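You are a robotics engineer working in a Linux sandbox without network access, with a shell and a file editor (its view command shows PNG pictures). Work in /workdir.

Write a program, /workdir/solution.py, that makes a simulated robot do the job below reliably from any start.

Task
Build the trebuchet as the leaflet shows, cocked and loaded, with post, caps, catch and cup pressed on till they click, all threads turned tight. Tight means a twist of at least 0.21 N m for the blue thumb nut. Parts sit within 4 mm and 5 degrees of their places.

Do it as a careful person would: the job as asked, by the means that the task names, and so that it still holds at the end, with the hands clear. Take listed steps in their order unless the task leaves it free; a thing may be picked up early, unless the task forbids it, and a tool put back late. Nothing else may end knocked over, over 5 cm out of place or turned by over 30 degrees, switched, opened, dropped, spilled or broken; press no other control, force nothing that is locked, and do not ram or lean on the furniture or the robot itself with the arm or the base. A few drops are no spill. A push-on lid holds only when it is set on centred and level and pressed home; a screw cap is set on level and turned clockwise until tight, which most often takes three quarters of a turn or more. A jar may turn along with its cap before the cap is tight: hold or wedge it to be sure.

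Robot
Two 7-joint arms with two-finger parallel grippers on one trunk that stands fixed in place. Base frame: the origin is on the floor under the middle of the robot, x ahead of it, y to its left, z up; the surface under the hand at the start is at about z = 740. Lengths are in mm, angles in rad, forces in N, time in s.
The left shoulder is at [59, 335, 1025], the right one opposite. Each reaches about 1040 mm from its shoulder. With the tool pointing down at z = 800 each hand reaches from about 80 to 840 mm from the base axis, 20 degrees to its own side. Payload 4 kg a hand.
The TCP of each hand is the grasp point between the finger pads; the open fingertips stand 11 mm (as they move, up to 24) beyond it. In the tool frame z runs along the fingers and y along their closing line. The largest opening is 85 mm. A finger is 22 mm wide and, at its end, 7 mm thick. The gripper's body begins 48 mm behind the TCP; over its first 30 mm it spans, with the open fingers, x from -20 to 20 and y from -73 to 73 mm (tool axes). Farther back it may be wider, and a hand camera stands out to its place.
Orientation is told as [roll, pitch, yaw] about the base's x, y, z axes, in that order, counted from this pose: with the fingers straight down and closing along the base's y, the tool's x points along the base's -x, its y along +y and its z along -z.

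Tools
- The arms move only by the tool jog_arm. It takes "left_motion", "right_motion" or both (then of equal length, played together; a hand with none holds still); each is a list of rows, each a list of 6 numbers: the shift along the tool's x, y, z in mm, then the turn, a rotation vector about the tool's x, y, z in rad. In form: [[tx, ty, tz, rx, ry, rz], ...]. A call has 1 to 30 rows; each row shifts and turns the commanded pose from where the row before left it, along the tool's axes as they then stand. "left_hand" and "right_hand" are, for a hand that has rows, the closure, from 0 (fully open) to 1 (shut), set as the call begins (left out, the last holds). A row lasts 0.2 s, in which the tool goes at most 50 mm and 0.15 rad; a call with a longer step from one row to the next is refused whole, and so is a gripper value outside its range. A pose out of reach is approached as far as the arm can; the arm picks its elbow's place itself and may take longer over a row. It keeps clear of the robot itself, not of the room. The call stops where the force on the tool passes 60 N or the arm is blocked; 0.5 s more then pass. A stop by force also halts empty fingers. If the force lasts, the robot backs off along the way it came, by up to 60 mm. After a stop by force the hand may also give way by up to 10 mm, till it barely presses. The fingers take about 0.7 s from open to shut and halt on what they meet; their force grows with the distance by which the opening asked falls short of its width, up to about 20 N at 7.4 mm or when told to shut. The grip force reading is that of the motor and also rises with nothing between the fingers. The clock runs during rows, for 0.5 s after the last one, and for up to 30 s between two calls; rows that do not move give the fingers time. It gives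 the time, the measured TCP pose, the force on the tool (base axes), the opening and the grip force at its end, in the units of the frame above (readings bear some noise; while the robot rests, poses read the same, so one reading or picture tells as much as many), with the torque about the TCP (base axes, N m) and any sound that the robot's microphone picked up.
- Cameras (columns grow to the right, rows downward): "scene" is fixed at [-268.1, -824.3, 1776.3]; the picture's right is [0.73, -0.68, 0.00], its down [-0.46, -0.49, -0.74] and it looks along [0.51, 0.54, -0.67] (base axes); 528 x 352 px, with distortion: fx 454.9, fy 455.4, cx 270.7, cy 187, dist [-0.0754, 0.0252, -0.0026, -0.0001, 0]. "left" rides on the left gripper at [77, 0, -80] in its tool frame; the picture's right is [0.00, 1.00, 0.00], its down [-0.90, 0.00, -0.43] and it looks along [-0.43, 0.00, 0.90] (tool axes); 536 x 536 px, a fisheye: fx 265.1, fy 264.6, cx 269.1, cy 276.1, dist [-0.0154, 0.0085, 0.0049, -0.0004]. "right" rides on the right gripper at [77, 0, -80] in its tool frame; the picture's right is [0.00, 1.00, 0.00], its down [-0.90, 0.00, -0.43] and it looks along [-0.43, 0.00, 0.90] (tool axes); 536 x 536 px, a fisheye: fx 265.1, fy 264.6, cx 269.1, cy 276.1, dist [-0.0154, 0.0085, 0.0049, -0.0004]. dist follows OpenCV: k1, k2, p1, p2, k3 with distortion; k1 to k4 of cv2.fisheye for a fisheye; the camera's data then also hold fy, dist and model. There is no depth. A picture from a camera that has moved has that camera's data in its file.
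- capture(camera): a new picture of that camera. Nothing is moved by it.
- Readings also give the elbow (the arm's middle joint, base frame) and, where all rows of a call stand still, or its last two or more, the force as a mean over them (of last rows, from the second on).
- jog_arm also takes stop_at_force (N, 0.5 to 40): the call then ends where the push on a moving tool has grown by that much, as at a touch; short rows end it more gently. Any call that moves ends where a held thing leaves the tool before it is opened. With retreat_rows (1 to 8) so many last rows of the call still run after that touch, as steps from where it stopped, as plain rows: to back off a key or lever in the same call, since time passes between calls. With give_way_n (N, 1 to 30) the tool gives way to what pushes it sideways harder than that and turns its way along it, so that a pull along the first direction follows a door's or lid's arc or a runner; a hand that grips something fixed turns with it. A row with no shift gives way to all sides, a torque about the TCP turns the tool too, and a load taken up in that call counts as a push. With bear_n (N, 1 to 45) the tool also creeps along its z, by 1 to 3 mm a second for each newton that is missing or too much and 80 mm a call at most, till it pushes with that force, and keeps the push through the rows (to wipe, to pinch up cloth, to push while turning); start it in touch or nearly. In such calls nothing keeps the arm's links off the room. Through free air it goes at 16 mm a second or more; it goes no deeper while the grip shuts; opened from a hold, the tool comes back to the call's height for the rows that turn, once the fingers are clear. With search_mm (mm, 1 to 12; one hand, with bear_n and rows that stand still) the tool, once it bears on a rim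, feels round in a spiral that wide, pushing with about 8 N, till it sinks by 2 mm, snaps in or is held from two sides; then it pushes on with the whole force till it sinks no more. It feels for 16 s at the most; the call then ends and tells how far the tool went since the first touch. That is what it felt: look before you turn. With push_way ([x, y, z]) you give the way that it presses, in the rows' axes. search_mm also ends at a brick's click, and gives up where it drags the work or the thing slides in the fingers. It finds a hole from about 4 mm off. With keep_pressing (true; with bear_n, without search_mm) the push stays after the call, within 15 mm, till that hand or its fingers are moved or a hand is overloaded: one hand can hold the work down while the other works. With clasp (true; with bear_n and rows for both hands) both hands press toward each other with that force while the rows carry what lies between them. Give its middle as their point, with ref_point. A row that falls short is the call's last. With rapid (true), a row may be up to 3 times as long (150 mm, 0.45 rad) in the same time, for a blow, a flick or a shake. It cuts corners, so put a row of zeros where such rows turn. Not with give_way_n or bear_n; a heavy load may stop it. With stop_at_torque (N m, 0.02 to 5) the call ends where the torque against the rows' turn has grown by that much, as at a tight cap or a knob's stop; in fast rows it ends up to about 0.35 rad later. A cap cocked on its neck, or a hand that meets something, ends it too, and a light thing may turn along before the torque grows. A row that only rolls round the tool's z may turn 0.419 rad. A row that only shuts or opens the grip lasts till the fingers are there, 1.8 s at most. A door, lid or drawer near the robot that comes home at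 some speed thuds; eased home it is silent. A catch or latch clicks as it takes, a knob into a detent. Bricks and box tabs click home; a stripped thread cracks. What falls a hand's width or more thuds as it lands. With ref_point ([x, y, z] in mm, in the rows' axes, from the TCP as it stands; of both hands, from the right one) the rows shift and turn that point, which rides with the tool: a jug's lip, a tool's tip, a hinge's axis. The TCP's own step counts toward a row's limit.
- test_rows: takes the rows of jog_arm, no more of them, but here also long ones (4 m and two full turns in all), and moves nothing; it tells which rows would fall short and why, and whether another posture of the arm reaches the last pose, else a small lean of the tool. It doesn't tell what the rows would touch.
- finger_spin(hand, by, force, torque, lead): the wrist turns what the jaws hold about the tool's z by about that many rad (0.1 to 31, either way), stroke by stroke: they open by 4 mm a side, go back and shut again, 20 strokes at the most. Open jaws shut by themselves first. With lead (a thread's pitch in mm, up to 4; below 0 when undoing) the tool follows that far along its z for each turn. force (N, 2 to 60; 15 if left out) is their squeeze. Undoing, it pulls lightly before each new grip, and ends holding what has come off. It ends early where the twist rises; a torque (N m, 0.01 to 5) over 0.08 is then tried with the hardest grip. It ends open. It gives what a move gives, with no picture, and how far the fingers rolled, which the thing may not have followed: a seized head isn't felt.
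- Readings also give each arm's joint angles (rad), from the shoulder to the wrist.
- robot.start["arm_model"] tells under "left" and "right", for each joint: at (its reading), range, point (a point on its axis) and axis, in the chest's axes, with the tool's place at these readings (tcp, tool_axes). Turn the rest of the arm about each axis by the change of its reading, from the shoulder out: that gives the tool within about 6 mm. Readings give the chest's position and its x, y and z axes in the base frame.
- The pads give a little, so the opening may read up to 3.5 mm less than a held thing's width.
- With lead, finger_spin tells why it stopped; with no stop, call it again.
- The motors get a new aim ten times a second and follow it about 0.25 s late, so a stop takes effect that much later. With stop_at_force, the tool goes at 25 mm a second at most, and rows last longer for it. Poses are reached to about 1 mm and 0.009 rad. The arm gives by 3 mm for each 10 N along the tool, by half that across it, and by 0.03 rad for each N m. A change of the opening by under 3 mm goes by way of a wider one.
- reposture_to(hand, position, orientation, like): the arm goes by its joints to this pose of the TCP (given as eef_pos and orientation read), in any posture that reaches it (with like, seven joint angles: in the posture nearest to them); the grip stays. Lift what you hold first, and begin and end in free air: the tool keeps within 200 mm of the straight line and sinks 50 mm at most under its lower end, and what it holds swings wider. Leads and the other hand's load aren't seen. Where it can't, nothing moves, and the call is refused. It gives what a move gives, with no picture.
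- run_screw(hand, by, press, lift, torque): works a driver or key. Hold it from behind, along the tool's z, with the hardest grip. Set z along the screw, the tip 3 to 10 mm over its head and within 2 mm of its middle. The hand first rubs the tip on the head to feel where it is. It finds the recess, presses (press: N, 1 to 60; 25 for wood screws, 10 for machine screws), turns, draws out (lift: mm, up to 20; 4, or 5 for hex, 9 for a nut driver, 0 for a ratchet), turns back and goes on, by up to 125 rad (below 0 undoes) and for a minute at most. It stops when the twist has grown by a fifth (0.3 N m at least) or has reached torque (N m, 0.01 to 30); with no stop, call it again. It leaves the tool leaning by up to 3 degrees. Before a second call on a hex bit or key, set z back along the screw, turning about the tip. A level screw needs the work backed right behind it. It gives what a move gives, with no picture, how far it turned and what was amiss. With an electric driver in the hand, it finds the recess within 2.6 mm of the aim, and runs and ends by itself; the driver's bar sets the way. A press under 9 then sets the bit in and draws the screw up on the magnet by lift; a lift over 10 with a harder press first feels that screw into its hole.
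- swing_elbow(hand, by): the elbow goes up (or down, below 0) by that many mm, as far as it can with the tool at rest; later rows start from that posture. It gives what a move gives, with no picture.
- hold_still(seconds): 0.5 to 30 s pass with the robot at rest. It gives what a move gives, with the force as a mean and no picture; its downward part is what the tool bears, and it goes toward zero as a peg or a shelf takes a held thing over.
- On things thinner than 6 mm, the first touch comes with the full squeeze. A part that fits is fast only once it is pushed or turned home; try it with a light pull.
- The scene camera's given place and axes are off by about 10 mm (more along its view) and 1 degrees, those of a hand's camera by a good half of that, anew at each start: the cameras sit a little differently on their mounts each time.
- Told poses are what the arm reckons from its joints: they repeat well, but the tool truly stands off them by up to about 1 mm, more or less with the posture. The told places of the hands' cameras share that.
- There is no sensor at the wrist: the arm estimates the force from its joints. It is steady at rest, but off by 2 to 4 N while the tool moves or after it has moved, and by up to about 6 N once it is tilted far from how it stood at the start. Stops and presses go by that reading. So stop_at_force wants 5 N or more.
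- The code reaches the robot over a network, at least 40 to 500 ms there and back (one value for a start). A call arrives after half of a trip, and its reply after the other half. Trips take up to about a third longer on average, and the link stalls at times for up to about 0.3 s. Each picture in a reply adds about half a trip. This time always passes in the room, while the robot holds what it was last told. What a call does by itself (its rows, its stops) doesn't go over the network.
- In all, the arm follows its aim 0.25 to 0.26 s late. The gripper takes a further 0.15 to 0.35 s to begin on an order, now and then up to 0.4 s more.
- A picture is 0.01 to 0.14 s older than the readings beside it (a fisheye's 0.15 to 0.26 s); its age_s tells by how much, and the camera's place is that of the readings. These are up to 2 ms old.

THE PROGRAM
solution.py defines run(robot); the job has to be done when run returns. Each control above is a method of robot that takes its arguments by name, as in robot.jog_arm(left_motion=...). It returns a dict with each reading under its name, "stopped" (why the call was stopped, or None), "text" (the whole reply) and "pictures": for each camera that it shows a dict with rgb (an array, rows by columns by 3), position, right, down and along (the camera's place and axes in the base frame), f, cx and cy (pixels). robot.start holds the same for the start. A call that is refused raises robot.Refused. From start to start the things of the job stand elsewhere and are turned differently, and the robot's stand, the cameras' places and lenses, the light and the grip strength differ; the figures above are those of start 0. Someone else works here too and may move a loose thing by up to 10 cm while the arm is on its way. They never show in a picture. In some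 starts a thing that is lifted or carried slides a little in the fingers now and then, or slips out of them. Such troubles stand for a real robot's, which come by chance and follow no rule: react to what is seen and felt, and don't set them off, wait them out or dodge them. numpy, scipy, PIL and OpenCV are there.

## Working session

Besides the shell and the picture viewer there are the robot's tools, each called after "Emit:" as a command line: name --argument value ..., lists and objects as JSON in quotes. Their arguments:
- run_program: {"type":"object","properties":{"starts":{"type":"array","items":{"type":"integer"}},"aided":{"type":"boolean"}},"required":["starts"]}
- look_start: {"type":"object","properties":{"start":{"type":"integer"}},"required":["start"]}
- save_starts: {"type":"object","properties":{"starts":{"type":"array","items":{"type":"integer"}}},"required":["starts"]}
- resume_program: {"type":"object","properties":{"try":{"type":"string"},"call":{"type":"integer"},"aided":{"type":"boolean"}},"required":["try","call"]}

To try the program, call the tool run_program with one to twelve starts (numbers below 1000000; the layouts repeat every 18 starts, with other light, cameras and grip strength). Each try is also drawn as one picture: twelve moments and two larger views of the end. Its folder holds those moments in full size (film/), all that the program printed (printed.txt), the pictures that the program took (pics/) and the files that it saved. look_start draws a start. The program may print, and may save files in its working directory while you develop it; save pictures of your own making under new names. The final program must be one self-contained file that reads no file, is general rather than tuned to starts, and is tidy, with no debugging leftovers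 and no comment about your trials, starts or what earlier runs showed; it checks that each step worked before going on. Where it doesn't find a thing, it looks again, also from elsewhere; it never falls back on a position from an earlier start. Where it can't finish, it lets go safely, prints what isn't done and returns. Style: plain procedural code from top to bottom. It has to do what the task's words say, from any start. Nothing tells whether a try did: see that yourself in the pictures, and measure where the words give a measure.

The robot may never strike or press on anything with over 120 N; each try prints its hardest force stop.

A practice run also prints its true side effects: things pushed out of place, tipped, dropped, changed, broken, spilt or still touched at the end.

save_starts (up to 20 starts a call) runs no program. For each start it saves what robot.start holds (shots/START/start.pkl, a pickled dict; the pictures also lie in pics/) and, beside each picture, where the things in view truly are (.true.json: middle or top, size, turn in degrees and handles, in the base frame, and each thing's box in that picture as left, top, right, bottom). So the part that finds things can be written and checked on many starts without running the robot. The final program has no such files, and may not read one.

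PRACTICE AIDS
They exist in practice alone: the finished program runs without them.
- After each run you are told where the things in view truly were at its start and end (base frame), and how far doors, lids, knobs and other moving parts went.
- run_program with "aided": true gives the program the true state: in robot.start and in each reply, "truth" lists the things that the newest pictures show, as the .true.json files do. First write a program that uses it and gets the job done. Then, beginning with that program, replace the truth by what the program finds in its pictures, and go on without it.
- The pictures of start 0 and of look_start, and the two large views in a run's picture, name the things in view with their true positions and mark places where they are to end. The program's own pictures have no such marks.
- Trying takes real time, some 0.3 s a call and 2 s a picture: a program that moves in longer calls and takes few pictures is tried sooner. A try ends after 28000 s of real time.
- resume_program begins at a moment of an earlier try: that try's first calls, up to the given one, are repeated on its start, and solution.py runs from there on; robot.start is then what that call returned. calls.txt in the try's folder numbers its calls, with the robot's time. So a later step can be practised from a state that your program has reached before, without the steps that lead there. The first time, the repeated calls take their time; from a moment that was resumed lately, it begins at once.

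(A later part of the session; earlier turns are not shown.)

```bash
cd /workdir; cat dev/p7_job.py
```

```text
# ---------------------------------------------------------------- looking round
# Stations for the camera: x and y from the base (y toward the hand's own side), z, and the hand's yaw in degrees.
OUTLOOKS = [(-60, 370, 1010, 30), (-70, 110, 990, 0), (-40, 90, 985, 90), (30, 340, 1020, 130), (-70, 150, 1000, 180)]
CLOSE_UPS = [(-20, 30, 830, 180), (20, 30, 830, 0)]
STOCK = ('base leaflet rack tower tower post arm rest ball cup catch cap cap tie tie nut block block disc disc disc '
         'ring').split()
WORK_AREA = (330, 580)
GOOD = 0.3


def tour(job, hand, centre, stations):
    take_turn(job, hand)
    views, s = [], SIDE[hand]
    for x, y, z, yaw in stations:
        travel(job, hand, in_reach(hand, (centre[0] + x, centre[1] + s * y, z), s * np.radians(yaw)), above=20, width=85)
        views.append(look(job, hand))
    return views


def first(job, kind):
    return next(t for t in job['things'] if t['kind'] == kind)


def search_table(job, thing, views):
    """Seeks a thing all over the work area, first where and how it is likeliest to be."""
    kind, centre, near = thing['kind'], first(job, 'base')['T'][:2, 3], dict(tower='rack', rest='arm').get(thing['kind'])
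    near = first(job, near)['T'] if near else None
    T, quality = None, 0.0
    if kind == 'leaflet':
        T, quality = find(job, thing, views, centre + (300, 0), (120, 200))
    elif kind == 'tower' and near is not None:
        seeds = [near @ frame(rx(lean), (0, y, 10)) for y in (-35, 35) for lean in np.arange(-3, 4) * 0.05]
        T, quality = judge(job, thing, views, seeds, LEANING)
    elif kind == 'rest' and near is not None:
        T, quality = find(job, thing, views, near[:2, 3], (110, 110))
    for tumbled in (False, True)[:1 + (kind in PINCHES)]:
        if quality < GOOD + 0.1 * tumbled and kind != 'rest':
            T, quality = max((T, quality), find(job, thing, views, centre, WORK_AREA, tumbled), key=lambda found: found[1])
    thing['T'] = T if quality > GOOD - 0.1 * (kind not in PINCHES) else None


def survey(job):
    """Finds the base, learns from it how the two cameras sit, and finds everything else."""
    base, centre = first(job, 'base'), np.array([550.0, 0])
    views = {hand: [make_view(job['robot'].start['pictures'][hand], hand, opening(job, hand), MOUNT)] for hand in SIDE}
    for _ in range(3):
        for hand in SIDE:
            job['table'][hand] = table_colour(views[hand])
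            for view in views[hand]:
                view['table'] = job['table'][hand]
        T, quality = find(job, base, views['left'] + views['right'], centre, (220, 300))
        if len(views['left']) > 1 and T is not None:
            worst = 1.0
            for hand in SIDE:
                job['mount'][hand], T, support = max([calibrate(views[hand], T @ frame(R)) for R in (np.eye(3), HALF)],
                                                     key=lambda found: found[2])
                worst = min(worst, support)
            if worst > 0.45:
                base['T'] = T
                break
        centre = T[:2, 3] if quality > 0.1 else centre
        views = {hand: tour(job, hand, centre, OUTLOOKS) for hand in SIDE}
    if base['T'] is None:
        return False
    for view in views['left'] + views['right']:
        view['cam'] = view['tool'] @ job['mount'][view['hand']]
    for thing in job['things'][1:]:
        search_table(job, thing, views['left'] + views['right'])
    job['hull'] = cv2.convexHull(np.array([middle(t)[:2] for t in others_than(job, None)], np.float32))
    for hand in ('right', 'left'):
        mount, T, support = calibrate(views[hand] + tour(job, hand, base['T'][:2, 3], CLOSE_UPS), base['T'])
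        if support > 0.45:
            job['mount'][hand], base['T'] = mount, T
    return True


def carry_base(job, T):
    """Takes the base to be at T, lying level, with all that is built on it."""
    base = first(job, 'base')
    change = frame(rz(np.arctan2(T[1, 0], T[0, 0])), (T[0, 3], T[1, 3], TABLE)) @ inv(base['T'])
    for thing in [base] + job['built']:
        thing['T'] = change @ thing['T']


def seek(job, hand, thing, centre):
    """Looks for a thing that is not where it was: from three sides round the centre, then over the whole table."""
    thing['T'] = None
    rise(job, hand, max(0, 950 - job['aim'][hand][2, 3]))
    views, bearing = [], np.arctan2(centre[1] - 335 * SIDE[hand], centre[0] - 59)
    for winding in (0.7, 2.7, 4.7)[::1 if posture(hand, job['aim'][hand])[3] < 2.7 else -1]:
        travel(job, hand, in_reach(hand, (centre[0], centre[1], 950), bearing + SIDE[hand] * winding), above=40, width=85)
        views.append(look(job, hand))
    T, quality = find(job, thing, views, centre, (150, 150), tumbled=True)
    if quality > GOOD + 0.1:
        thing['T'] = T
    else:
        search_table(job, thing, views + look_everywhere(job))


def look_everywhere(job):
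    return [view for hand in SIDE for view in tour(job, hand, first(job, 'base')['T'][:2, 3], OUTLOOKS)]


# ---------------------------------------------------------------- taking a part
BACK = shift(z=-60)


def aimed(job, hand, T):
    """What to ask for so that the tool, which stands a little off its aim, comes to T."""
    now, aim = tool(job, hand), job['aim'][hand]
    return frame(aim[:3, :3] @ now[:3, :3].T @ T[:3, :3], T[:3, 3] + (aim - now)[:3, 3])


def arrived(job, hand):
    miss = inv(job['aim'][hand]) @ tool(job, hand)
    return length(miss[:3, 3]) < 5 and length(rotvec(miss[:3, :3])) < 0.04


def holds(job, hand, width):
    return abs(opening(job, hand) - width + 0.5) < min(4.0, 0.45 * width)


def take(job, part, plan):
    """Takes a part up as planned. False if it is not in the hand, and has to be planned for anew."""
    hand, grip, width, kind = plan['hand'], plan['reach'], plan['width'], part['kind']
    sigma = LEANING if kind in ('tower', 'arm') or 0.03 < tilt(kind, part['T']) < 1.5 else FLAT
    part['T'] = plan['start']
    take_turn(job, hand)
    there = travel(job, hand, part['T'] @ grip @ BACK, above=8, width=width + TO_TAKE)
    views = [look(job, hand)]
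    if not (there and arrived(job, hand)):
        return back_off(job, hand, part['T'] @ grip)
    T, quality = judge(job, part, views, [part['T']], sigma)
    if quality < 0.45:
        T, quality = max((T, quality + 0.05), find(job, part, views, middle(part), (110, 110)), key=lambda found: found[1])
    if quality < GOOD + 0.05:
        job['failed'][hand].append(part['T'] @ grip)
        seek(job, hand, part, middle(part))
        return False
    change, part['T'] = inv(part['T'] @ grip) @ T @ grip, T
    if length(change[:3, 3]) > 6 or length(rotvec(change[:3, :3])) > 0.12:
        return False

    target = aimed(job, hand, part['T'] @ grip)
    move(job, hand, target @ BACK, 12)
    move(job, hand, target, 5, stop_at_force=8)
    if length((tool(job, hand) - part['T'] @ grip)[:3, 3]) > 3.5:
        return back_off(job, hand, part['T'] @ grip)
    views.append(look(job, hand))
    blockers = solids_of(others_than(job, part))
    T, support = fit(views, SHAPES[kind], part['T'], sigma, blockers, (4, 2.5, 1.5, 1.5))
    if likeness(views[1:], kind, T, blockers, fit(views[1:], SHAPES[kind], T, sigma, blockers, (1.5,))[1]) < 0.2:
        move(job, hand, job['aim'][hand] @ BACK, 12)
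        return False
    part['T'] = T
    if abs((inv(tool(job, hand)) @ T @ grip)[1, 3]) > 1.2:
        move(job, hand, aimed(job, hand, T @ grip), 2, stop_at_force=8)
    set_opening(job, hand, 0)
    command(job, 'hold_still', seconds=0.5)
    if not holds(job, hand, width):
        let_go(job, hand, width + TO_TAKE)
        return back_off(job, hand, part['T'] @ grip)

    off = inv(grip) @ inv(T) @ tool(job, hand)
    part['grip'] = plan['grip'] @ frame(ry(rotvec(off[:3, :3])[1]), off[:3, 3] * (1, 0, 1))
    closing = tool(job, hand)[:3, 1]
    move(job, hand, shift(*20 * unit(UP - closing * closing[2])) @ job['aim'][hand], 2.5)
    return holds(job, hand, width)


def let_go(job, hand, width):
    set_opening(job, hand, width)
    move(job, hand, job['aim'][hand] @ shift(z=-15), 5)
    move(job, hand, job['aim'][hand] @ shift(z=-45), 15)


def back_off(job, hand, tried):
    job['failed'][hand].append(tried)
    job['aim'][hand] = tool(job, hand)
    move(job, hand, job['aim'][hand] @ shift(z=-40), 12)
    return False


def see_in_hand(job, part, view):
    """The grip on a held part as it is now; the part may have slid down or swung between the pads."""
    form, here = SHAPES[part['kind']], view['tool']
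    down, axes, T = -unit(UP - here[:3, 1] * here[2, 1]), here @ shift(z=15), here @ inv(part['grip'])
    blockers = solids_of(others_than(job, part))

    def attempt(T):
        return fit([view], form, T, (0.3, 0.6, 0.5, 0.02, 0.006, 0.02), blockers, (4, 2.5, 1.5, 1.5), axes)

    slides = np.arange(-2, 25, 0.5)
    scores = [sharpness(view, form, shift(*d * down) @ T, blockers, down) - 0.005 * d for d in slides]
    T, support = attempt(shift(*slides[np.argmax(scores)] * down) @ T)
    for _ in range(8):
        near = [frame(R(s * a / form['radius'])) for s in (-1, 1) for R, a in ((ry, 2), (ry, 5), (rx, 2))]
        near += [shift(s * 2) for s in (-1, 1)] + [shift(z=s * 2) for s in (-1, 1)]
        better = max([attempt(axes @ D @ inv(axes) @ T) for D in near], key=lambda found: found[1])
        if better[1] < support + (0.03 if support < 0.55 else 0.12):
            break
        T, support = better
    part['T'] = T
    return inv(T) @ here


# ---------------------------------------------------------------- putting a part in its place
# The leaflet's steps: the part, its place on the base, and the number of the step whose part it sits on.
STEPS = [
    ('block', shift(146.3, 0, 15.2), None), ('block', shift(-146.3, 0, 15.2), None),
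    ('tower', shift(-50, 35, 15.2), None), ('tower', shift(-50, -35, 15.2), None),
    ('tie', frame(rz(np.pi / 2), (-101.2, 0, 45)), None), ('tie', frame(rz(np.pi / 2), (1.2, 0, 45)), None),
    ('post', shift(95, 0, 15.2), None),
    ('arm', shift(15, 0, 160.3), None),
    ('catch', shift(95, 0, 160), 6), ('cap', shift(-50, 35, 165), 2), ('cap', shift(-50, -35, 165), 3),
    ('disc', shift(-115, 0, 172.7), 7), ('disc', shift(-115, 0, 181.7), 7), ('disc', shift(-115, 0, 190.7), 7),
    ('nut', shift(-115, 0, 207.2), 7),
    ('cup', shift(150.3, 0, 169.3), 7),
    ('ball', shift(150.3, 0, 188), 15)]
CLICKS = ('post', 'catch', 'cap', 'cup')
NUT_HOME = ('nut', shift(-115, 0, 199.8), 7)


def seat_in_view(job, view, step):
    """Where a step's part belongs, going by the base and by what it sits on as this view shows them."""
    base, (_, place, on) = first(job, 'base'), step
    T, support = fit([view], SHAPES['base'], base['T'], (3, 3, 0.3, 5e-4, 5e-4, 0.02), solids_of(others_than(job, base)))
    if support < 0.45:
        return base['T'] @ place
    carry_base(job, T)
    seat = T @ place
    if on is not None:
        under, start = job['built'][on], T @ STEPS[on][1]
        form = SHAPES[under['kind']]
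        near = length(apply(start, form['pts']) - seat[:3, 3]) < 50
        form = dict(form, pts=form['pts'][near], tan=form['tan'][near],
                    rods=[rod for rod in form['rods'] if length(apply(start, rod[0]) - seat[:3, 3]) < 50])
        U, support = fit([view], form, start, (1.5, 1.5, 0.02, 1e-4, 1e-4, 1e-4), solids_of(others_than(job, under)),
                         (4, 2.5, 1.5, 1.5))
        if support > 0.3:
            seat = shift(*(U - start)[:3, 3]) @ seat
    return seat


def press(job, hand, force, **options):
    job['aim'][hand] = tool(job, hand)
    play(job, hand, [job['aim'][hand]] * 4, bear_n=force, push_way=(-job['aim'][hand][2, :3]).tolist(), **options)


def line_up(job, part, plan, step, height):
    """Brings the held part to that height right over its goal. Gives the tool's pose with the part at the goal."""
    hand, goal = plan['hand'], plan['goal']
    alike = step and inv(first(job, 'base')['T'] @ step[1]) @ goal
    for _ in range(3):
        view = look(job, hand)
        if not holds(job, hand, plan['width']):
            return None
        grip = see_in_hand(job, part, view)
        if step:
            goal = plan['goal'] = seat_in_view(job, view, step) @ alike
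        target = aimed(job, hand, goal @ grip)
        way = (shift(z=height) @ target - job['aim'][hand])[:3, 3]
        move(job, hand, shift(z=height + max(0, -way[2] - 25)) @ target, 8)
        if length(way[:2]) < 5 and way[2] > -40:
            break
    return goal @ grip


def put(job, part, plan, step=None):
    """Carries the held part to its goal and lowers it till it is down. False if it doesn't get there."""
    hand, width, skin = plan['hand'], plan['width'], SHAPES[part['kind']]['skin']
    clicks = step and part['kind'] in CLICKS
    entry = max(0, -headroom(terrain(job, part), np.c_[skin, np.zeros(len(skin))], plan['goal'])[1])
    if not (travel(job, hand, shift(z=entry + 24) @ plan['goal'] @ part['grip'], part=part) and arrived(job, hand)):
        return False
    job['heard'] = ''
    for tries in range(4):
        seated = line_up(job, part, plan, step, entry + 12)
        if seated is None:
            return False
        slid = max(0, (seated - plan['goal'] @ part['grip'])[2, 3])
        move(job, hand, shift(z=-slid - 2) @ aimed(job, hand, seated), 2.5, stop_at_force=6)
        for force, options in ((8, {}), (8, dict(search_mm=3)))[:1 + (tries > 0)] + ((13, {}), (17, {})) * bool(clicks):
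            high = (tool(job, hand) - seated)[2, 3]
            inside = high < 2.5 or high + slid < entry - 3
            if not holds(job, hand, width):
                return False
            if ('snap' in job['heard'] if clicks else high < 1.5) or (inside if options else force > 13 and not inside):
                continue
            press(job, hand, force, **options)
        high = (tool(job, hand) - seated)[2, 3]
        if 'snap' in job['heard'] or high < 2.5 or high + slid < (entry - 3) / (1 if tries else 3):
            part['T'] = shift(z=max(high, 0)) @ plan['goal']
            let_go(job, hand, width + TO_LEAVE)
            return True
        rise(job, hand, max(entry + 16 - high, 6), 4)
    return False


def push_home(job, hand, part):
    """Presses a part down with the shut fingertips till it clicks."""
    top = apply(part['T'], (0, 0, np.ptp(SHAPES[part['kind']]['skin'][:, 2])))
    travel(job, hand, in_reach(hand, top + 6 * UP, lean_and_yaw(hand, job['aim'][hand])[1]) @ shift(z=-tip_reach(0)), width=0)
    for force in (10, 20, 30):
        if 'snap' not in job['heard']:
            press(job, hand, force)
    rise(job, hand, 60, 12)


def is_seated(job, hand, part, step, felt):
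    """Looks whether a part that has been let go sits in its place; unless it was felt to, also from another side."""
    kind, views = part['kind'], [look(job, hand)]
    seat = seat_in_view(job, views[0], step)
    seat = max(seat @ ALIKE[kind], key=lambda T: np.trace(T[:3, :3].T @ part['T'][:3, :3]))
    T, quality = judge(job, part, views, [seat], SEATED)
    if not (felt and quality > GOOD and length((T - seat)[:2, 3]) < 3.5):
        winding, yaw = posture(hand, job['aim'][hand])[3], lean_and_yaw(hand, job['aim'][hand])[1]
        yaw += SIDE[hand] * np.sign(2.7 - winding) * 1.4
        travel(job, hand, in_reach(hand, seat[:3, 3] + SHAPES[kind]['middle'] + 60 * UP, yaw), above=20, width=85)
        views.append(look(job, hand))
        seated = judge(job, part, views, [seat], SEATED)[1]
        T, quality = judge(job, part, views, [part['T']] + [shift(z=z) @ seat for z in (0, 5, 10, 17)], FREE)
        if seated < max(GOOD, quality - 0.05):
            part['T'] = T if quality > GOOD else None
            off = part['T'] is not None and middle(part) - middle(dict(part, T=seat))
            if off is False or off[2] > 2.5 or length(off[:2]) > 4.5:
                return False
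    part['T'] = first(job, 'base')['T'] @ step[1]
    return True


def tighten(job, nut):
    """Turns the nut down the stud till it is tight."""
    width = PINCHES['nut'][0][2]
    height = shift(z=tip_reach(width) + 2.5)
    hand = min(SIDE, key=lambda h: posture(h, upright((height @ nut['T'])[:3, 3], 0))[0])
    take_turn(job, hand)
    for _ in range(3):
        target = height @ upright(nut['T'][:3, 3], posture(hand, upright(nut['T'][:3, 3], 0))[1] + SIDE[hand] * 2.7)
        travel(job, hand, target @ shift(z=-35), above=8, width=width + TO_TAKE)
        target[:2, 3] = seat_in_view(job, look(job, hand), NUT_HOME[:2] + (None,))[:2, 3]
        move(job, hand, aimed(job, hand, target), 5, stop_at_force=8)
        turned, rises = 0.0, 0
        while rises < 2 and turned < 60:
            reply = command(job, 'finger_spin', hand=hand, by=3.0 if rises else 20.0, force=60 if rises else 20, lead=1.25,
                            torque=0.29 if rises else 0.25)
            turned += reply['fingers rolled'] + 0.3
            rises = rises + 1 if 'rose' in str(reply['stopped']) else 0
        job['aim'][hand] = tool(job, hand)
        nut['T'] = shift(z=(job['aim'][hand] - target)[2, 3]) @ nut['T']
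        let_go(job, hand, width + TO_TAKE)
        if is_seated(job, hand, nut, NUT_HOME, 30 < turned < 45) and rises == 2:
            return True
        if nut['T'] is None:
            break
    return False


def build(job, step):
    """Does one step of the leaflet. False if it can't be done."""
    kind, place, _ = step
    for _ in range(12):
        loose = [t for t in job['things'] if t['kind'] == kind and not any(t is b for b in job['built'])]
        if all(t['T'] is None for t in loose):
            search_table(job, loose[0], look_everywhere(job))
            if loose[0]['T'] is None:
                return False
        plans = [(plan_for(job, t, first(job, 'base')['T'] @ place), t) for t in loose if t['T'] is not None]
        plan, part = min(plans, key=lambda p: p[0]['cost'])
        hand = plan['hand']
        if hand is None:
            return False
        if not take(job, part, plan):
            continue
        start = part['T']
        down = put(job, part, plan, step if plan['final'] else None)
        if not down and holds(job, hand, plan['width']):
            job['failed'][hand].append(plan['goal'] @ plan['grip'])
            if put(job, part, dict(plan, goal=start)):
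                continue
            if holds(job, hand, plan['width']):
                set_down(job, hand, plan['width'])
        if down and not plan['final']:
            part['detours'] += 1
            continue
        centre = tool(job, hand)[:3, 3]
        if plan['final'] and length((centre - plan['goal'][:3, 3])[:2]) < 60:
            part['T'] = part['T'] if down else plan['goal']
            seated = is_seated(job, hand, part, step, down and (part['T'] - plan['goal'])[2, 3] < 3.5)
            if kind in CLICKS and 'snap' not in job['heard'] and part['T'] is not None and down:
                push_home(job, hand, part)
                seated = is_seated(job, hand, part, step, 'snap' in job['heard'])
            if seated and (down or kind not in CLICKS):
                job['built'].append(part)
                return kind != 'nut' or tighten(job, part)
            if part['T'] is not None:
                continue
        seek(job, hand, part, centre)
    return False


def set_down(job, hand, width):
    """Lowers what the hand holds till it touches something, and lets it go there."""
    move(job, hand, shift(z=TABLE - job['aim'][hand][2, 3]) @ job['aim'][hand], 5, stop_at_force=6)
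    let_go(job, hand, width + TO_LEAVE)


def run(robot):
    job = dict(robot=robot, reply=robot.start, heard='', built=[], table={}, mount=dict(left=MOUNT, right=MOUNT),
               failed=dict(left=[], right=[]), things=[dict(kind=kind, T=None, detours=0) for kind in STOCK])
    job['aim'] = {hand: tool(job, hand) for hand in SIDE}
    done = 0
    if survey(job):
        while done < len(STEPS) and build(job, STEPS[done]):
            done += 1
    for hand in SIDE:
        park(job, hand)
    print('Not done: ' + ', '.join(step[0] for step in STEPS[done:]) if done < len(STEPS) else 'The trebuchet is built.')
```

```bash
cd /workdir; cat dev/p1_geo.py dev/p3_vision.py
```

```text
"""Builds the trebuchet of the leaflet, one hand at a time, from what the two hand cameras show.

Lengths are in mm and angles in rad. A pose is a 4 x 4 matrix; a thing's origin is the middle of its underside.
"""
from functools import cache

import cv2
import numpy as np
from scipy.spatial.transform import Rotation


# ---------------------------------------------------------------- geometry
def turn(vec):
    return cv2.Rodrigues(np.array(vec, float))[0]


def rx(a):
    return turn([a, 0, 0])


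def ry(a):
    return turn([0, a, 0])


def rz(a):
    return turn([0, 0, a])


def frame(R=np.eye(3), p=(0, 0, 0)):
    T = np.eye(4)
    T[:3, :3], T[:3, 3] = R, p
    return T


def shift(x=0.0, y=0.0, z=0.0):
    return frame(p=(x, y, z))


def inv(T):
    return frame(T[:3, :3].T, -T[:3, :3].T @ T[:3, 3])


def apply(T, pts):
    return np.asarray(pts, float) @ T[:3, :3].T + T[:3, 3]


def length(v):
    return np.linalg.norm(v, axis=-1)


def unit(v):
    v = np.asarray(v, float)
    return v / (length(v)[..., None] + 1e-12)


def wrap(a):
    return (a + np.pi) % (2 * np.pi) - np.pi


def rotvec(R):
    return Rotation.from_matrix(R).as_rotvec()


def nudge(T, d):
    """T turned by d[3:] about its own origin and shifted by d[:3], both in the outer axes."""
    return frame(turn(d[3:]) @ T[:3, :3], T[:3, 3] + d[:3])


def grid(*axes):
    return np.stack(np.meshgrid(*axes, indexing='ij'), -1)


# ---------------------------------------------------------------- the hand
TABLE = 740.0
DOWN = np.diag([-1.0, 1.0, -1.0])
MOUNT = frame(ry(-np.radians(25.5)) @ rz(np.pi / 2), (77, 0, -80))


def tip_reach(opening):
    """How far the fingertips stand beyond the TCP."""
    return np.sqrt(57.5 ** 2 - (opening / 2 - 5.7) ** 2) - 33


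def finger_solids(opening, grow=0.0):
    w, tip, solids = opening / 2, tip_reach(opening), []
    for s in (-1, 1):
        for half, y0, y1, z0, z1 in ((11, w, w + 7.5, tip - 37.5, tip), (8, w + 7, w + 14, tip - 40, tip - 6),
                                     (17, w + 1, w + 32, tip - 52, tip - 37), (17, 6 + w / 2, w + 42, -62, tip - 50),
                                     (17, 6, 67 + w / 4.7, -92, -58)):
            solids.append(box((-half - grow, s * (y0 - grow), z0), (half + grow, s * (y1 + grow), z1 + grow)))
    return solids + [slab(20 + grow, 43, -104, -48 + grow)]


# ---------------------------------------------------------------- pictures
def pixels(view, pts):
    """Where the fisheye picture shows points of the base frame."""
    p = (pts - view['cam'][:3, 3]) @ view['cam'][:3, :3]
    r = np.hypot(p[..., 0], p[..., 1]) + 1e-9
    t = np.minimum(np.arctan2(r, p[..., 2]), 1.5)
    k, t2 = view['dist'], t * t
    s = t * (1 + t2 * (k[0] + t2 * (k[1] + t2 * (k[2] + t2 * k[3])))) / r
    return np.stack([view['f'] * s * p[..., 0] + view['cx'], view['fy'] * s * p[..., 1] + view['cy']], -1)


def rays(view, uv):
    """The directions, in the base frame, in which these places of the picture lie."""
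    q = (uv - (view['cx'], view['cy'])) / (view['f'], view['fy'])
    t = np.linspace(0, 1.6, 200)
    t = np.interp(length(q), t * np.polyval(np.r_[view['dist'][3::-1], 1], t * t), t)[..., None]
    return np.concatenate([unit(q) * np.sin(t), np.cos(t)], -1) @ view['cam'][:3, :3].T


def in_picture(view, uv):
    return (np.abs(uv - 267.5).max(-1) < 262) & (length(uv - (view['cx'], view['cy'])) < 295)


def sample(image, uv, how=cv2.INTER_LINEAR):
    flat = uv.reshape(-1, 2).astype(np.float32)
    pad = np.zeros((512 - len(flat) % 512, 2), np.float32)
    got = cv2.remap(image, np.vstack([flat, pad]).reshape(-1, 512, 2), None, how)
    return got.reshape(-1, *image.shape[2:])[:len(flat)].reshape(uv.shape[:-1] + image.shape[2:])


def hidden(pts, eye, solids, slack=0.3):
    """Which of the points a solid hides from the eye."""
    out = np.zeros(len(pts), bool)
    for S, half, is_round in solids:
        p, e = (pts - S[:3, 3]) @ S[:3, :3], (eye - S[:3, 3]) @ S[:3, :3]
        d, half = e - p + 1e-9, half - slack
        a, b = (-half - p) / d, (half - p) / d
        t0, t1 = np.maximum(np.minimum(a, b).max(1), 0), np.minimum(np.maximum(a, b).min(1), 1)
        hit = t0 < t1
        if is_round:
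            t = np.clip(-(p[:, :2] * d[:, :2]).sum(1) / (d[:, :2] ** 2).sum(1), t0, t1)
            hit &= length(p[:, :2] + t[:, None] * d[:, :2]) < half[0]
        out |= hit
    return out


def in_the_way(solids, eye, point, radius):
    """Those solids that may hide something within the radius of the point."""
    way, far = unit(point - eye), length(point - eye)
    near = []
    for solid in solids:
        to = solid[0][:3, 3] - eye
        if length(to - way * np.clip(to @ way, 0, far)) < radius + length(solid[1]):
            near.append(solid)
    return near


def make_view(picture, hand, opening, mount):
    told = frame(Rotation.from_matrix(np.c_[picture['right'], picture['down'], picture['along']]).as_matrix(),
                 picture['position'])
    soft = cv2.GaussianBlur(picture['rgb'].astype(np.float32), (0, 0), 0.7)
    view = {key: picture[key] for key in ('f', 'fy', 'cx', 'cy', 'dist')}
    view.update(hand=hand, opening=opening, tool=told @ inv(MOUNT), soft=soft)
    view['cam'] = view['tool'] @ mount
    view['fingers'] = placed(finger_solids(opening, 1.0), view['tool'])
    view['gx'], view['gy'] = (cv2.Sobel(soft, cv2.CV_32F, dx, 1 - dx, ksize=1, scale=0.5) for dx in (1, 0))
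    view['grain'] = max(0.5, float(np.median(length(view['gx'][100:350, 100:430]))))
    return view


# ---------------------------------------------------------------- fitting shapes to edges
def outline(form, eye):
    """Edge points of a shape and their directions, with rods and balls as the eye (in the shape's axes) sees them."""
    pts, tan = [form['pts']], [form['tan']]
    for a, b, r in form['rods']:
        a, b = np.array(a, float), np.array(b, float)
        if length(b - a) == 0:
            far, to = length(eye - a), unit(eye - a)
            u, w = unit(np.cross(to, [0.3, 0.5, 0.1])), np.arange(90)[:, None] * 2 * np.pi / 90
            out = np.cos(w) * u + np.sin(w) * np.cross(to, u)
            pts.append(a + to * r * r / far + out * r * np.sqrt(max(0, 1 - (r / far) ** 2)))
            tan.append(np.cross(to, out))
            continue
        axis, n = unit(b - a), max(2, int(length(b - a) / 1.5))
        to = (eye - a) - axis * ((eye - a) @ axis)
        c = r / (length(to) + 1e-9)
        for side in (-1, 1) if c < 0.9 else ():
            out = unit(to) * c + side * np.sqrt(1 - c * c) * np.cross(axis, unit(to))
            pts.append(a + r * out + np.outer((np.arange(n) + 0.5) / n, b - a))
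            tan.append(np.tile(axis, (n, 1)))
    return np.vstack(pts), np.vstack(tan)


def find_edges(view, uv, normal, reach):
    """For each point, how far along its normal the picture's edge lies, and how plain that edge is (0 to 1)."""
    s = np.arange(-np.ceil(reach * 2) - 1, np.ceil(reach * 2) + 2) * 0.5
    line = uv[:, None] + s[None, :, None] * normal[:, None]
    lines = line + np.array([-1, 0, 1])[:, None, None, None] * normal[:, None, ::-1] * (1, -1)
    gx, gy = (sample(view[key], lines, cv2.INTER_CUBIC).mean(0) for key in ('gx', 'gy'))
    g = gx * normal[:, None, :1] + gy * normal[:, None, 1:]
    g = np.maximum(g @ view['change'], 0) if 'change' in view else length(g)
    a, b, c = g[:, :-2], g[:, 1:-1], g[:, 2:]
    score = np.where((b >= a) & (b > c), b * np.exp(-(s[1:-1] / reach) ** 2), 0)
    rows, i = np.arange(len(uv)), score.argmax(1)
    a, b, c = a[rows, i], b[rows, i], c[rows, i]
    off = s[1 + i] + np.clip(0.25 * (a - c) / (a - 2 * b + c - 1e-9), -0.5, 0.5)
    return off, np.clip((b / view['grain'] - 1.5) / 3, 0, 1) * (score[rows, i] > 0)


def measure(view, form, T, others, reach):
    """The visible edge points of a shape at T, the pixels they move by per mm, their misfit and its weight."""
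    eye = view['cam'][:3, 3]
    pts, tan = outline(form, apply(inv(T), eye))
    pts, tan = apply(T, pts), tan @ T[:3, :3].T
    uv = pixels(view, pts)
    along = pixels(view, pts + 0.5 * tan) - uv
    ok = in_picture(view, uv) & (length(along) > 0.08)
    ok[ok] = ~hidden(pts[ok], eye, placed(form['solids'], T) + others)
    pts, uv, normal = pts[ok], uv[ok], unit(along[ok][:, ::-1] * (1, -1))
    slope = ((pixels(view, pts + 0.1 * np.eye(3)[:, None]) - uv) * normal).sum(2).T * 10
    return (pts, slope) + find_edges(view, uv, normal, reach)


def sharpness(view, form, T, others, way):
    """How well those edges of a shape at T lie on the picture's that would show a shift along the way."""
    others = in_the_way(others + view['fingers'], view['cam'][:3, 3], apply(T, form['middle']), form['radius'])
    _, slope, misfit, weight = measure(view, form, T, others, 2.5)
    telling = (slope @ way) ** 2
    return (telling * weight * np.exp(-(misfit / 1.5) ** 2)).sum() / (telling.sum() + 1e-9)


def solve(J, misfit, weight, stiffness, drift, reach):
    """Robust least squares for the step that takes up the misfits, held by a prior from which it has drifted so far."""
    step = np.zeros(J.shape[1])
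    for scale in (reach,) + (max(0.35, reach / 4),) * 4:
        w = weight / (1 + ((misfit - J @ step) / scale) ** 2) / max(0.5, reach / 3) ** 2
        step = np.linalg.solve(J.T @ (J * w[:, None]) + stiffness, J.T @ (w * misfit) - stiffness @ drift)
    return step


def fit(views, form, T, sigma, others, reaches=(6, 4, 2.5, 1.5, 1.5), axes=None):
    """The pose near T at which the shape's edges lie on the pictures' edges, and the share of them that do.

    sigma says how far it may well be off: three shifts and three turns, along and about the given axes."""
    axes = frame(p=apply(T, form['middle'])) if axes is None else axes
    R, body = axes[:3, :3], inv(axes) @ T
    stiffness, drift = np.diag(1 / np.array(sigma, float) ** 2), np.zeros(6)
    blockers = [in_the_way(others + v['fingers'], v['cam'][:3, 3], apply(T, form['middle']), form['radius'] + 10)
                for v in views]
    for reach in reaches:
        got = [measure(v, form, T, b, reach) for v, b in zip(views, blockers)]
        pts, slope, misfit, weight = (np.concatenate(column) for column in zip(*got))
        if len(pts) < 12:
            return T, 0.0
        J = np.c_[slope @ R, np.cross(pts - apply(axes, drift[:3]), slope) @ R]
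        step = solve(J, misfit, weight, stiffness, drift, reach)
        drift = drift + step
        T = axes @ frame(turn(drift[3:]), drift[:3]) @ body
    return T, float(np.mean(weight * (np.abs(misfit - J @ step) < 0.75)))


def calibrate(views, base):
    """How a camera truly sits on its hand, and where the base is, from that camera's pictures of the base.

    The first rounds go by the plate's rim alone, where wood turns to blue."""
    rim = shape([loop(oblong(169.7, 64.7), 15.3)], SHAPES['base']['solids'][:1], gap=4.0)
    sigma = np.array([20, 20, 0.01, 1e-5, 1e-5, 0.1] + [8] * 3 + [0.012] * 3)
    drift, start, mount = np.zeros(12), base, MOUNT
    for reach in (24, 16, 10, 6, 5, 4, 3, 2, 1.5, 1.5):
        rows = []
        for view in views:
            R, view = view['tool'][:3, :3], dict(view, cam=view['tool'] @ mount)
            if reach > 5:
                view['change'] = np.array([0.7, 0, -0.7])
            pts, slope, misfit, weight = measure(view, rim if reach > 5 else SHAPES['base'], base, view['fingers'], reach)
            rows.append((np.c_[slope, np.cross(pts - base[:3, 3], slope), -slope @ R,
                               -np.cross(pts - view['cam'][:3, 3], slope) @ R], misfit, weight))
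        J, misfit, weight = (np.concatenate(column) for column in zip(*rows))
        step = solve(J, misfit, weight, np.diag(1 / sigma ** 2), drift, reach)
        drift = drift + step
        base, mount = nudge(start, drift[:6]), nudge(MOUNT, drift[6:])
    for view in views:
        view['cam'] = view['tool'] @ mount
    return mount, base, float(np.mean(weight * (np.abs(misfit - J @ step) < 0.75)))
```

```bash
cd /workdir; cat dev/p4_find.py
```

```text
# ---------------------------------------------------------------- finding things
# Samples of each colour as log(red / green), log(blue / green) and log(brightness), all relative to the table's.
COLOURS = dict(
    table=[(0, 0, 0.2), (0, 0.02, -0.25)],
    grey=[(0.16, -0.13, -0.25), (0.18, -0.15, 0.2), (0.19, -0.17, 0.65)],
    dark=[(-0.02, 0.05, -0.95), (0.13, -0.1, -0.9), (0.15, -0.12, -1.5)],
    sage=[(0.07, -0.17, -0.6), (0.11, -0.22, -0.2), (0.13, -0.21, 0.25)],
    cream=[(0.25, -0.32, -0.05), (0.22, -0.28, 0.5)],
    wood=[(0.36, -0.47, 0.3), (0.42, -0.52, -0.3), (0.5, -0.6, 0.1)],
    teal=[(-0.55, -0.23, -0.6), (-0.55, -0.23, 0), (-0.22, -0.2, 0.2)],
    purple=[(0.42, 0, 0.3), (0.55, 0.1, -0.5), (0.8, 0.25, -0.3)],
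    red=[(0.7, -0.18, 0.1), (1.2, -0.27, -0.4)],
    orange=[(0.75, -0.65, 0.2), (0.83, -1.0, -0.2)],
    yellow=[(0.3, -0.75, 0.4), (0.35, -1.2, 0)],
    blue=[(0.06, 0.12, 0.35), (-0.1, 0.2, 0.3), (-0.22, 0.32, -0.2), (-0.25, 0.4, -0.7)],
)
NAMES = list(COLOURS)


def tones(rgb, table):
    log = np.log((rgb + 6) / (table + 6)).astype(np.float32)
    return np.stack([log[..., 0] - log[..., 1], log[..., 2] - log[..., 1], log.mean(-1)], -1)


def classify(tone):
    """The number of the nearest colour."""
    scale = np.array([1, 1, 0.22], np.float32)
    samples = np.array([s for name in NAMES for s in COLOURS[name]], np.float32) * scale
    number = np.array([i for i, name in enumerate(NAMES) for _ in COLOURS[name]], np.uint8)
    return number[((samples ** 2).sum(1) - 2 * (tone * scale) @ samples.T).argmin(-1)]


def table_colour(views):
    """The table's colour in one camera's pictures: the bluest part of the work area and what is like it."""
    pts = grid(np.arange(300, 850, 10.0), np.arange(-500, 500, 10.0), [TABLE]).reshape(-1, 3)
    rgb = np.vstack([sample(v['soft'], uv[in_picture(v, uv)]) for v in views for uv in [pixels(v, pts)]])
    tone = tones(rgb, np.zeros(3))
    blueness = tone[:, 1] - 0.3 * np.abs(tone[:, 0] + tone[:, 1])
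    table = np.median(rgb[blueness > np.percentile(blueness, 85)], 0)
    for _ in range(2):
        table = np.median(rgb[classify(tones(rgb, table)) == 0], 0)
    return table


def labels(view):
    """The picture as colour numbers counted from 1, with 0 where the hand or the lens's rim hides the scene."""
    if 'labels' not in view:
        uv = grid(np.arange(134) * 4 + 1.5, np.arange(134) * 4 + 1.5)[..., ::-1].reshape(-1, 2)
        eye = view['cam'][:3, 3]
        blind = ~in_picture(view, uv) | hidden(eye + 400 * rays(view, uv), eye, view['fingers'], -2)
        clear = np.kron(~blind.reshape(134, 134), np.ones((4, 4), np.uint8))
        some, table = view['soft'][2::4, 2::4][clear[2::4, 2::4] > 0], view['table']
        blue = some[classify(tones(some, table)) == 0]
        if len(blue) > 600:
            table = np.median(blue, 0)
        view['labels'] = (classify(tones(view['soft'], table)) + 1) * clear
    return view['labels']


# For each kind: its colours, and the turns that take it from upright to the other ways in which it can lie.
ON_SIDE, ON_END = rx(np.pi / 2), ry(np.pi / 2)
LOOKS = dict(
    base=('wood', []), rack=('wood cream', []), rest=('wood cream', []), leaflet=('cream grey', []),
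    ring=('dark grey', []), ball=('orange', []),
    arm=('teal', [FLIP]), tower=('cream', [ON_SIDE]), post=('sage', [ON_END, ON_SIDE]), tie=('teal', [ON_SIDE]),
    catch=('red', [ON_END, ON_SIDE, FLIP]), cap=('purple', [ON_SIDE, ON_END, FLIP]), block=('grey dark', [ON_SIDE]),
    disc=('grey cream', [ON_SIDE]), nut=('blue', [ON_SIDE]), cup=('yellow', [FLIP, ON_SIDE]))
LAYERS = np.array([3, 7, 12, 17, 23, 30, 38, 47, 60, 80, 100, 120, 140, 153])
CELL = 3.0
FLAT, LEANING = (5, 5, 0.02, 2e-4, 2e-4, 0.15), (3, 3, 0.3, 0.04, 0.04, 0.05)
FREE, SEATED = (5, 5, 2, 0.06, 0.06, 0.15), (1.5, 1.5, 0.05, 0.003, 0.003, 0.03)


def middle(thing):
    return apply(thing['T'], SHAPES[thing['kind']]['middle'])


def solids_of(things):
    return [solid for t in things for solid in placed(SHAPES[t['kind']]['solids'], t['T'])]


def others_than(job, thing):
    return [t for t in job['things'] if t is not thing and t['T'] is not None]


def ground(things, xy):
    """The height of what a loose thing would lie on at these places: the table, or the plate of the base or rack."""
    z = np.full(xy.shape[:-1], TABLE)
    for t in things:
        if t['kind'] in ('base', 'rack'):
            S, half, _ = solids_of([t])[0]
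            z[np.all(np.abs((xy - S[:2, 3]) @ S[:2, :2]) < half[:2], -1)] = S[2, 3] + half[2]
    return z


def lying(kind, R):
    """The pose of a thing so turned, with its lowest point at height 0 and its middle over the origin."""
    form = SHAPES[kind]
    return frame(R, np.r_[-(R @ form['middle'])[:2], -(form['skin'] @ R[2]).min() if kind != 'base' else 0])


def turn_between(kind, A, B):
    """The least angle between two poses of a thing, given its symmetries."""
    trace = np.einsum('ij,sji->s', A[:3, :3].T @ B[:3, :3], ALIKE[kind][:, :3, :3]).max()
    return np.arccos(np.clip((trace - 1) / 2, -1, 1))


def coloured(label, kind):
    return np.isin(label, [NAMES.index(name) + 1 for name in LOOKS[kind][0].split()])


def evidence(view, kind, things):
    """Two pictures: where the view shows the kind's colours, and where known things leave it clear at all."""
    seen = (labels(view) > 0).astype(np.uint8)
    for t in things:
        for solid in solids_of([t])[t['kind'] in ('base', 'rack'):]:
            pts = solid_points([solid], max(8, solid[1].max() / 4))
            ahead = (pts - view['cam'][:3, 3]) @ view['cam'][:3, 2] > 20
            if ahead.any():
                cv2.fillConvexPoly(seen, cv2.convexHull(pixels(view, pts[ahead]).round().astype(np.int32)), 0)
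    return np.dstack([coloured(labels(view), kind) * seen, seen]).astype(np.float32)


def share(views, proofs, pts, prior=0.2):
    """The share of the views, the nearer counting more, that show the wanted colour at each point."""
    total = np.zeros(pts.shape[:-1] + (2,)) + (0.05 * prior, 0.05)
    for view, proof in zip(views, proofs):
        total += sample(proof, pixels(view, pts)) * (9e4 / ((pts - view['cam'][:3, 3]) ** 2).sum(-1))[..., None]
    return total[..., 0] / total[..., 1]


def template(kind, T):
    """Points of the search layers in a thing at T and just round it, as (x, y, layer), and the weight of each."""
    form, rng = SHAPES[kind], np.random.default_rng(0)
    skin = apply(T, form['skin'])
    gap = max(1.5, form['radius'] / 45)
    layers = np.flatnonzero((LAYERS < min(skin[:, 2].max(), form['top'])) & (LAYERS > skin[:, 2].min()))
    cells = grid(*[np.arange(skin[:, i].min() - 12, skin[:, i].max() + 12, gap) for i in (0, 1)], layers).reshape(-1, 3)
    depth = depth_in(np.c_[cells[:, :2], LAYERS[cells[:, 2].astype(int)]], placed(form['solids'], T))
    inside = rng.permutation(cells[depth > 1.2])[:90]
    around = rng.permutation(cells[(depth < -3) & (depth > -7 - gap)])[:70]
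    return np.vstack([inside, around]), np.r_[np.full(len(inside), 1 / len(inside)), np.full(len(around), -0.6 / len(around))]


def guesses(kind, views, proofs, things, rests, centre, reach):
    """Poses round the centre at which the kind's colours fill its shape and end there, the likeliest first."""
    radius = SHAPES[kind]['radius']
    cell = CELL if radius < 100 else 1.5 * CELL
    rim = int((radius + 20) / cell)
    half = (np.array(reach) / cell).astype(int)
    xy = centre[:2] + cell * grid(*[np.arange(-n - rim, n + rim + 1) for n in half])
    floor, shares, found = ground(things, xy), {}, []
    for rest in rests:
        cells, weights = template(kind, rest)
        for k in set(cells[:, 2].astype(int)) - set(shares):
            shares[k] = share(views, proofs, np.dstack([xy, floor + LAYERS[k]])).astype(np.float32)
        tried = []
        for yaw in np.linspace(0, 2 * np.pi, 24 * int(np.ceil(radius / 40)), endpoint=False):
            T = frame(rz(yaw)) @ rest
            if any(turn_between(kind, T, U) < 0.01 for U in tried):
                continue
            tried.append(T)
            score = np.zeros(2 * half + 1, np.float32)
            for (i, j), k, w in zip((cells[:, :2] @ rz(yaw)[:2, :2].T / cell + rim).round().astype(int), cells[:, 2], weights):
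                score += np.float32(w) * shares[int(k)][i:i + score.shape[0], j:j + score.shape[1]]
            for _ in range(4):
                i, j = np.unravel_index(score.argmax(), score.shape)
                found.append((score[i, j], shift(*xy[i + rim, j + rim], floor[i + rim, j + rim]) @ T))
                score[max(0, i - 6):i + 7, max(0, j - 6):j + 7] = -1
    found.sort(key=lambda f: -f[0])
    kept, centre = [], SHAPES[kind]['middle']
    for score, T in found:
        if score > max(0.12, 0.45 * found[0][0]) and len(kept) < 10 and not any(
                length(apply(T, centre) - apply(U, centre)) < 0.4 * radius and turn_between(kind, T, U) < 0.6 for U in kept):
            kept.append(T)
    return kept


def best_views(views, kind, T, blockers, count):
    """The views that show the most of a thing at T, the largest."""
    pts = apply(T, SHAPES[kind]['core'][:30])

    def worth(view):
        eye = view['cam'][:3, 3]
        near = in_the_way(blockers + view['fingers'], eye, pts.mean(0), SHAPES[kind]['radius'])
        return np.mean(in_picture(view, pixels(view, pts)) & ~hidden(pts, eye, near)) / length(pts.mean(0) - eye)

    ranked = sorted([(worth(view), i) for i, view in enumerate(views)], reverse=True)
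    return [views[i] for w, i in ranked[:count] if w > 0.4 * ranked[0][0]]


def likeness(views, kind, T, blockers, support):
    """The edges' support times the share of the thing that has its colours. Plain edges make up for glare."""
    pts, right, seen = apply(T, SHAPES[kind]['core']), 0, 3
    for view in views:
        eye, label = view['cam'][:3, 3], sample(labels(view), pixels(view, pts), cv2.INTER_NEAREST)
        label = label[(label > 0) & ~hidden(pts, eye, in_the_way(blockers, eye, pts.mean(0), SHAPES[kind]['radius']))]
        right, seen = right + coloured(label, kind).sum(), seen + len(label)
    return support * np.clip(2 * support - 0.9, right / seen, 1)


def judge(job, thing, views, seeds, sigma):
    """Fits a thing from each of the seeds. Gives the best pose, or None, and how well that fits (0 to 1)."""
    kind, blockers = thing['kind'], solids_of(others_than(job, thing))
    form = SHAPES[kind]

    def attempt(T):
        use = best_views(views, kind, T, blockers, 5)
        if not use:
            return None, 0.0
        T, support = fit(use, form, T, sigma, blockers)
        return T, likeness(use, kind, T, blockers, support)

    ranked = sorted([attempt(T) for T in seeds] + [(None, 0.0)], key=lambda found: -found[1])
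    best, wide = ranked[0], np.abs(form['skin'][:, :2]).max()
    for T, quality in ranked[:2]:
        for _ in range(2 * (0.1 < quality < 0.55 and quality > 0.6 * best[1])):
            axes = frame(p=apply(T, form['middle']))
            near = [axes @ frame(rz(s * 6 / wide)) @ inv(axes) @ T for s in (-1, 1)]
            U, better = max([attempt(U) for U in near + [T @ shift(s * 5) for s in (-1, 1)]], key=lambda found: found[1])
            if better < quality + 0.02:
                break
            T, quality = U, better
        best = max(best, (T, quality), key=lambda found: found[1])
    return best


def find(job, thing, views, centre, reach, tumbled=False):
    """Seeks a thing by its colours within reach of the centre, as judge does from seeds."""
    kind, things = thing['kind'], others_than(job, thing)
    rests = [lying(kind, R) for R in [np.eye(3)] + LOOKS[kind][1] * tumbled]
    if kind == 'arm':
        rests = [shift(z=12.5) @ rests[0]] + rests * tumbled
    seeds = guesses(kind, views, [evidence(view, kind, things) for view in views], things, rests, centre, reach)
    if kind == 'leaflet':
        seeds = [T for T in seeds if T[0, 0] > 0.7]
    return judge(job, thing, views, seeds, FREE if len(views) > 1 and (tumbled or kind == 'arm') else FLAT)
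```

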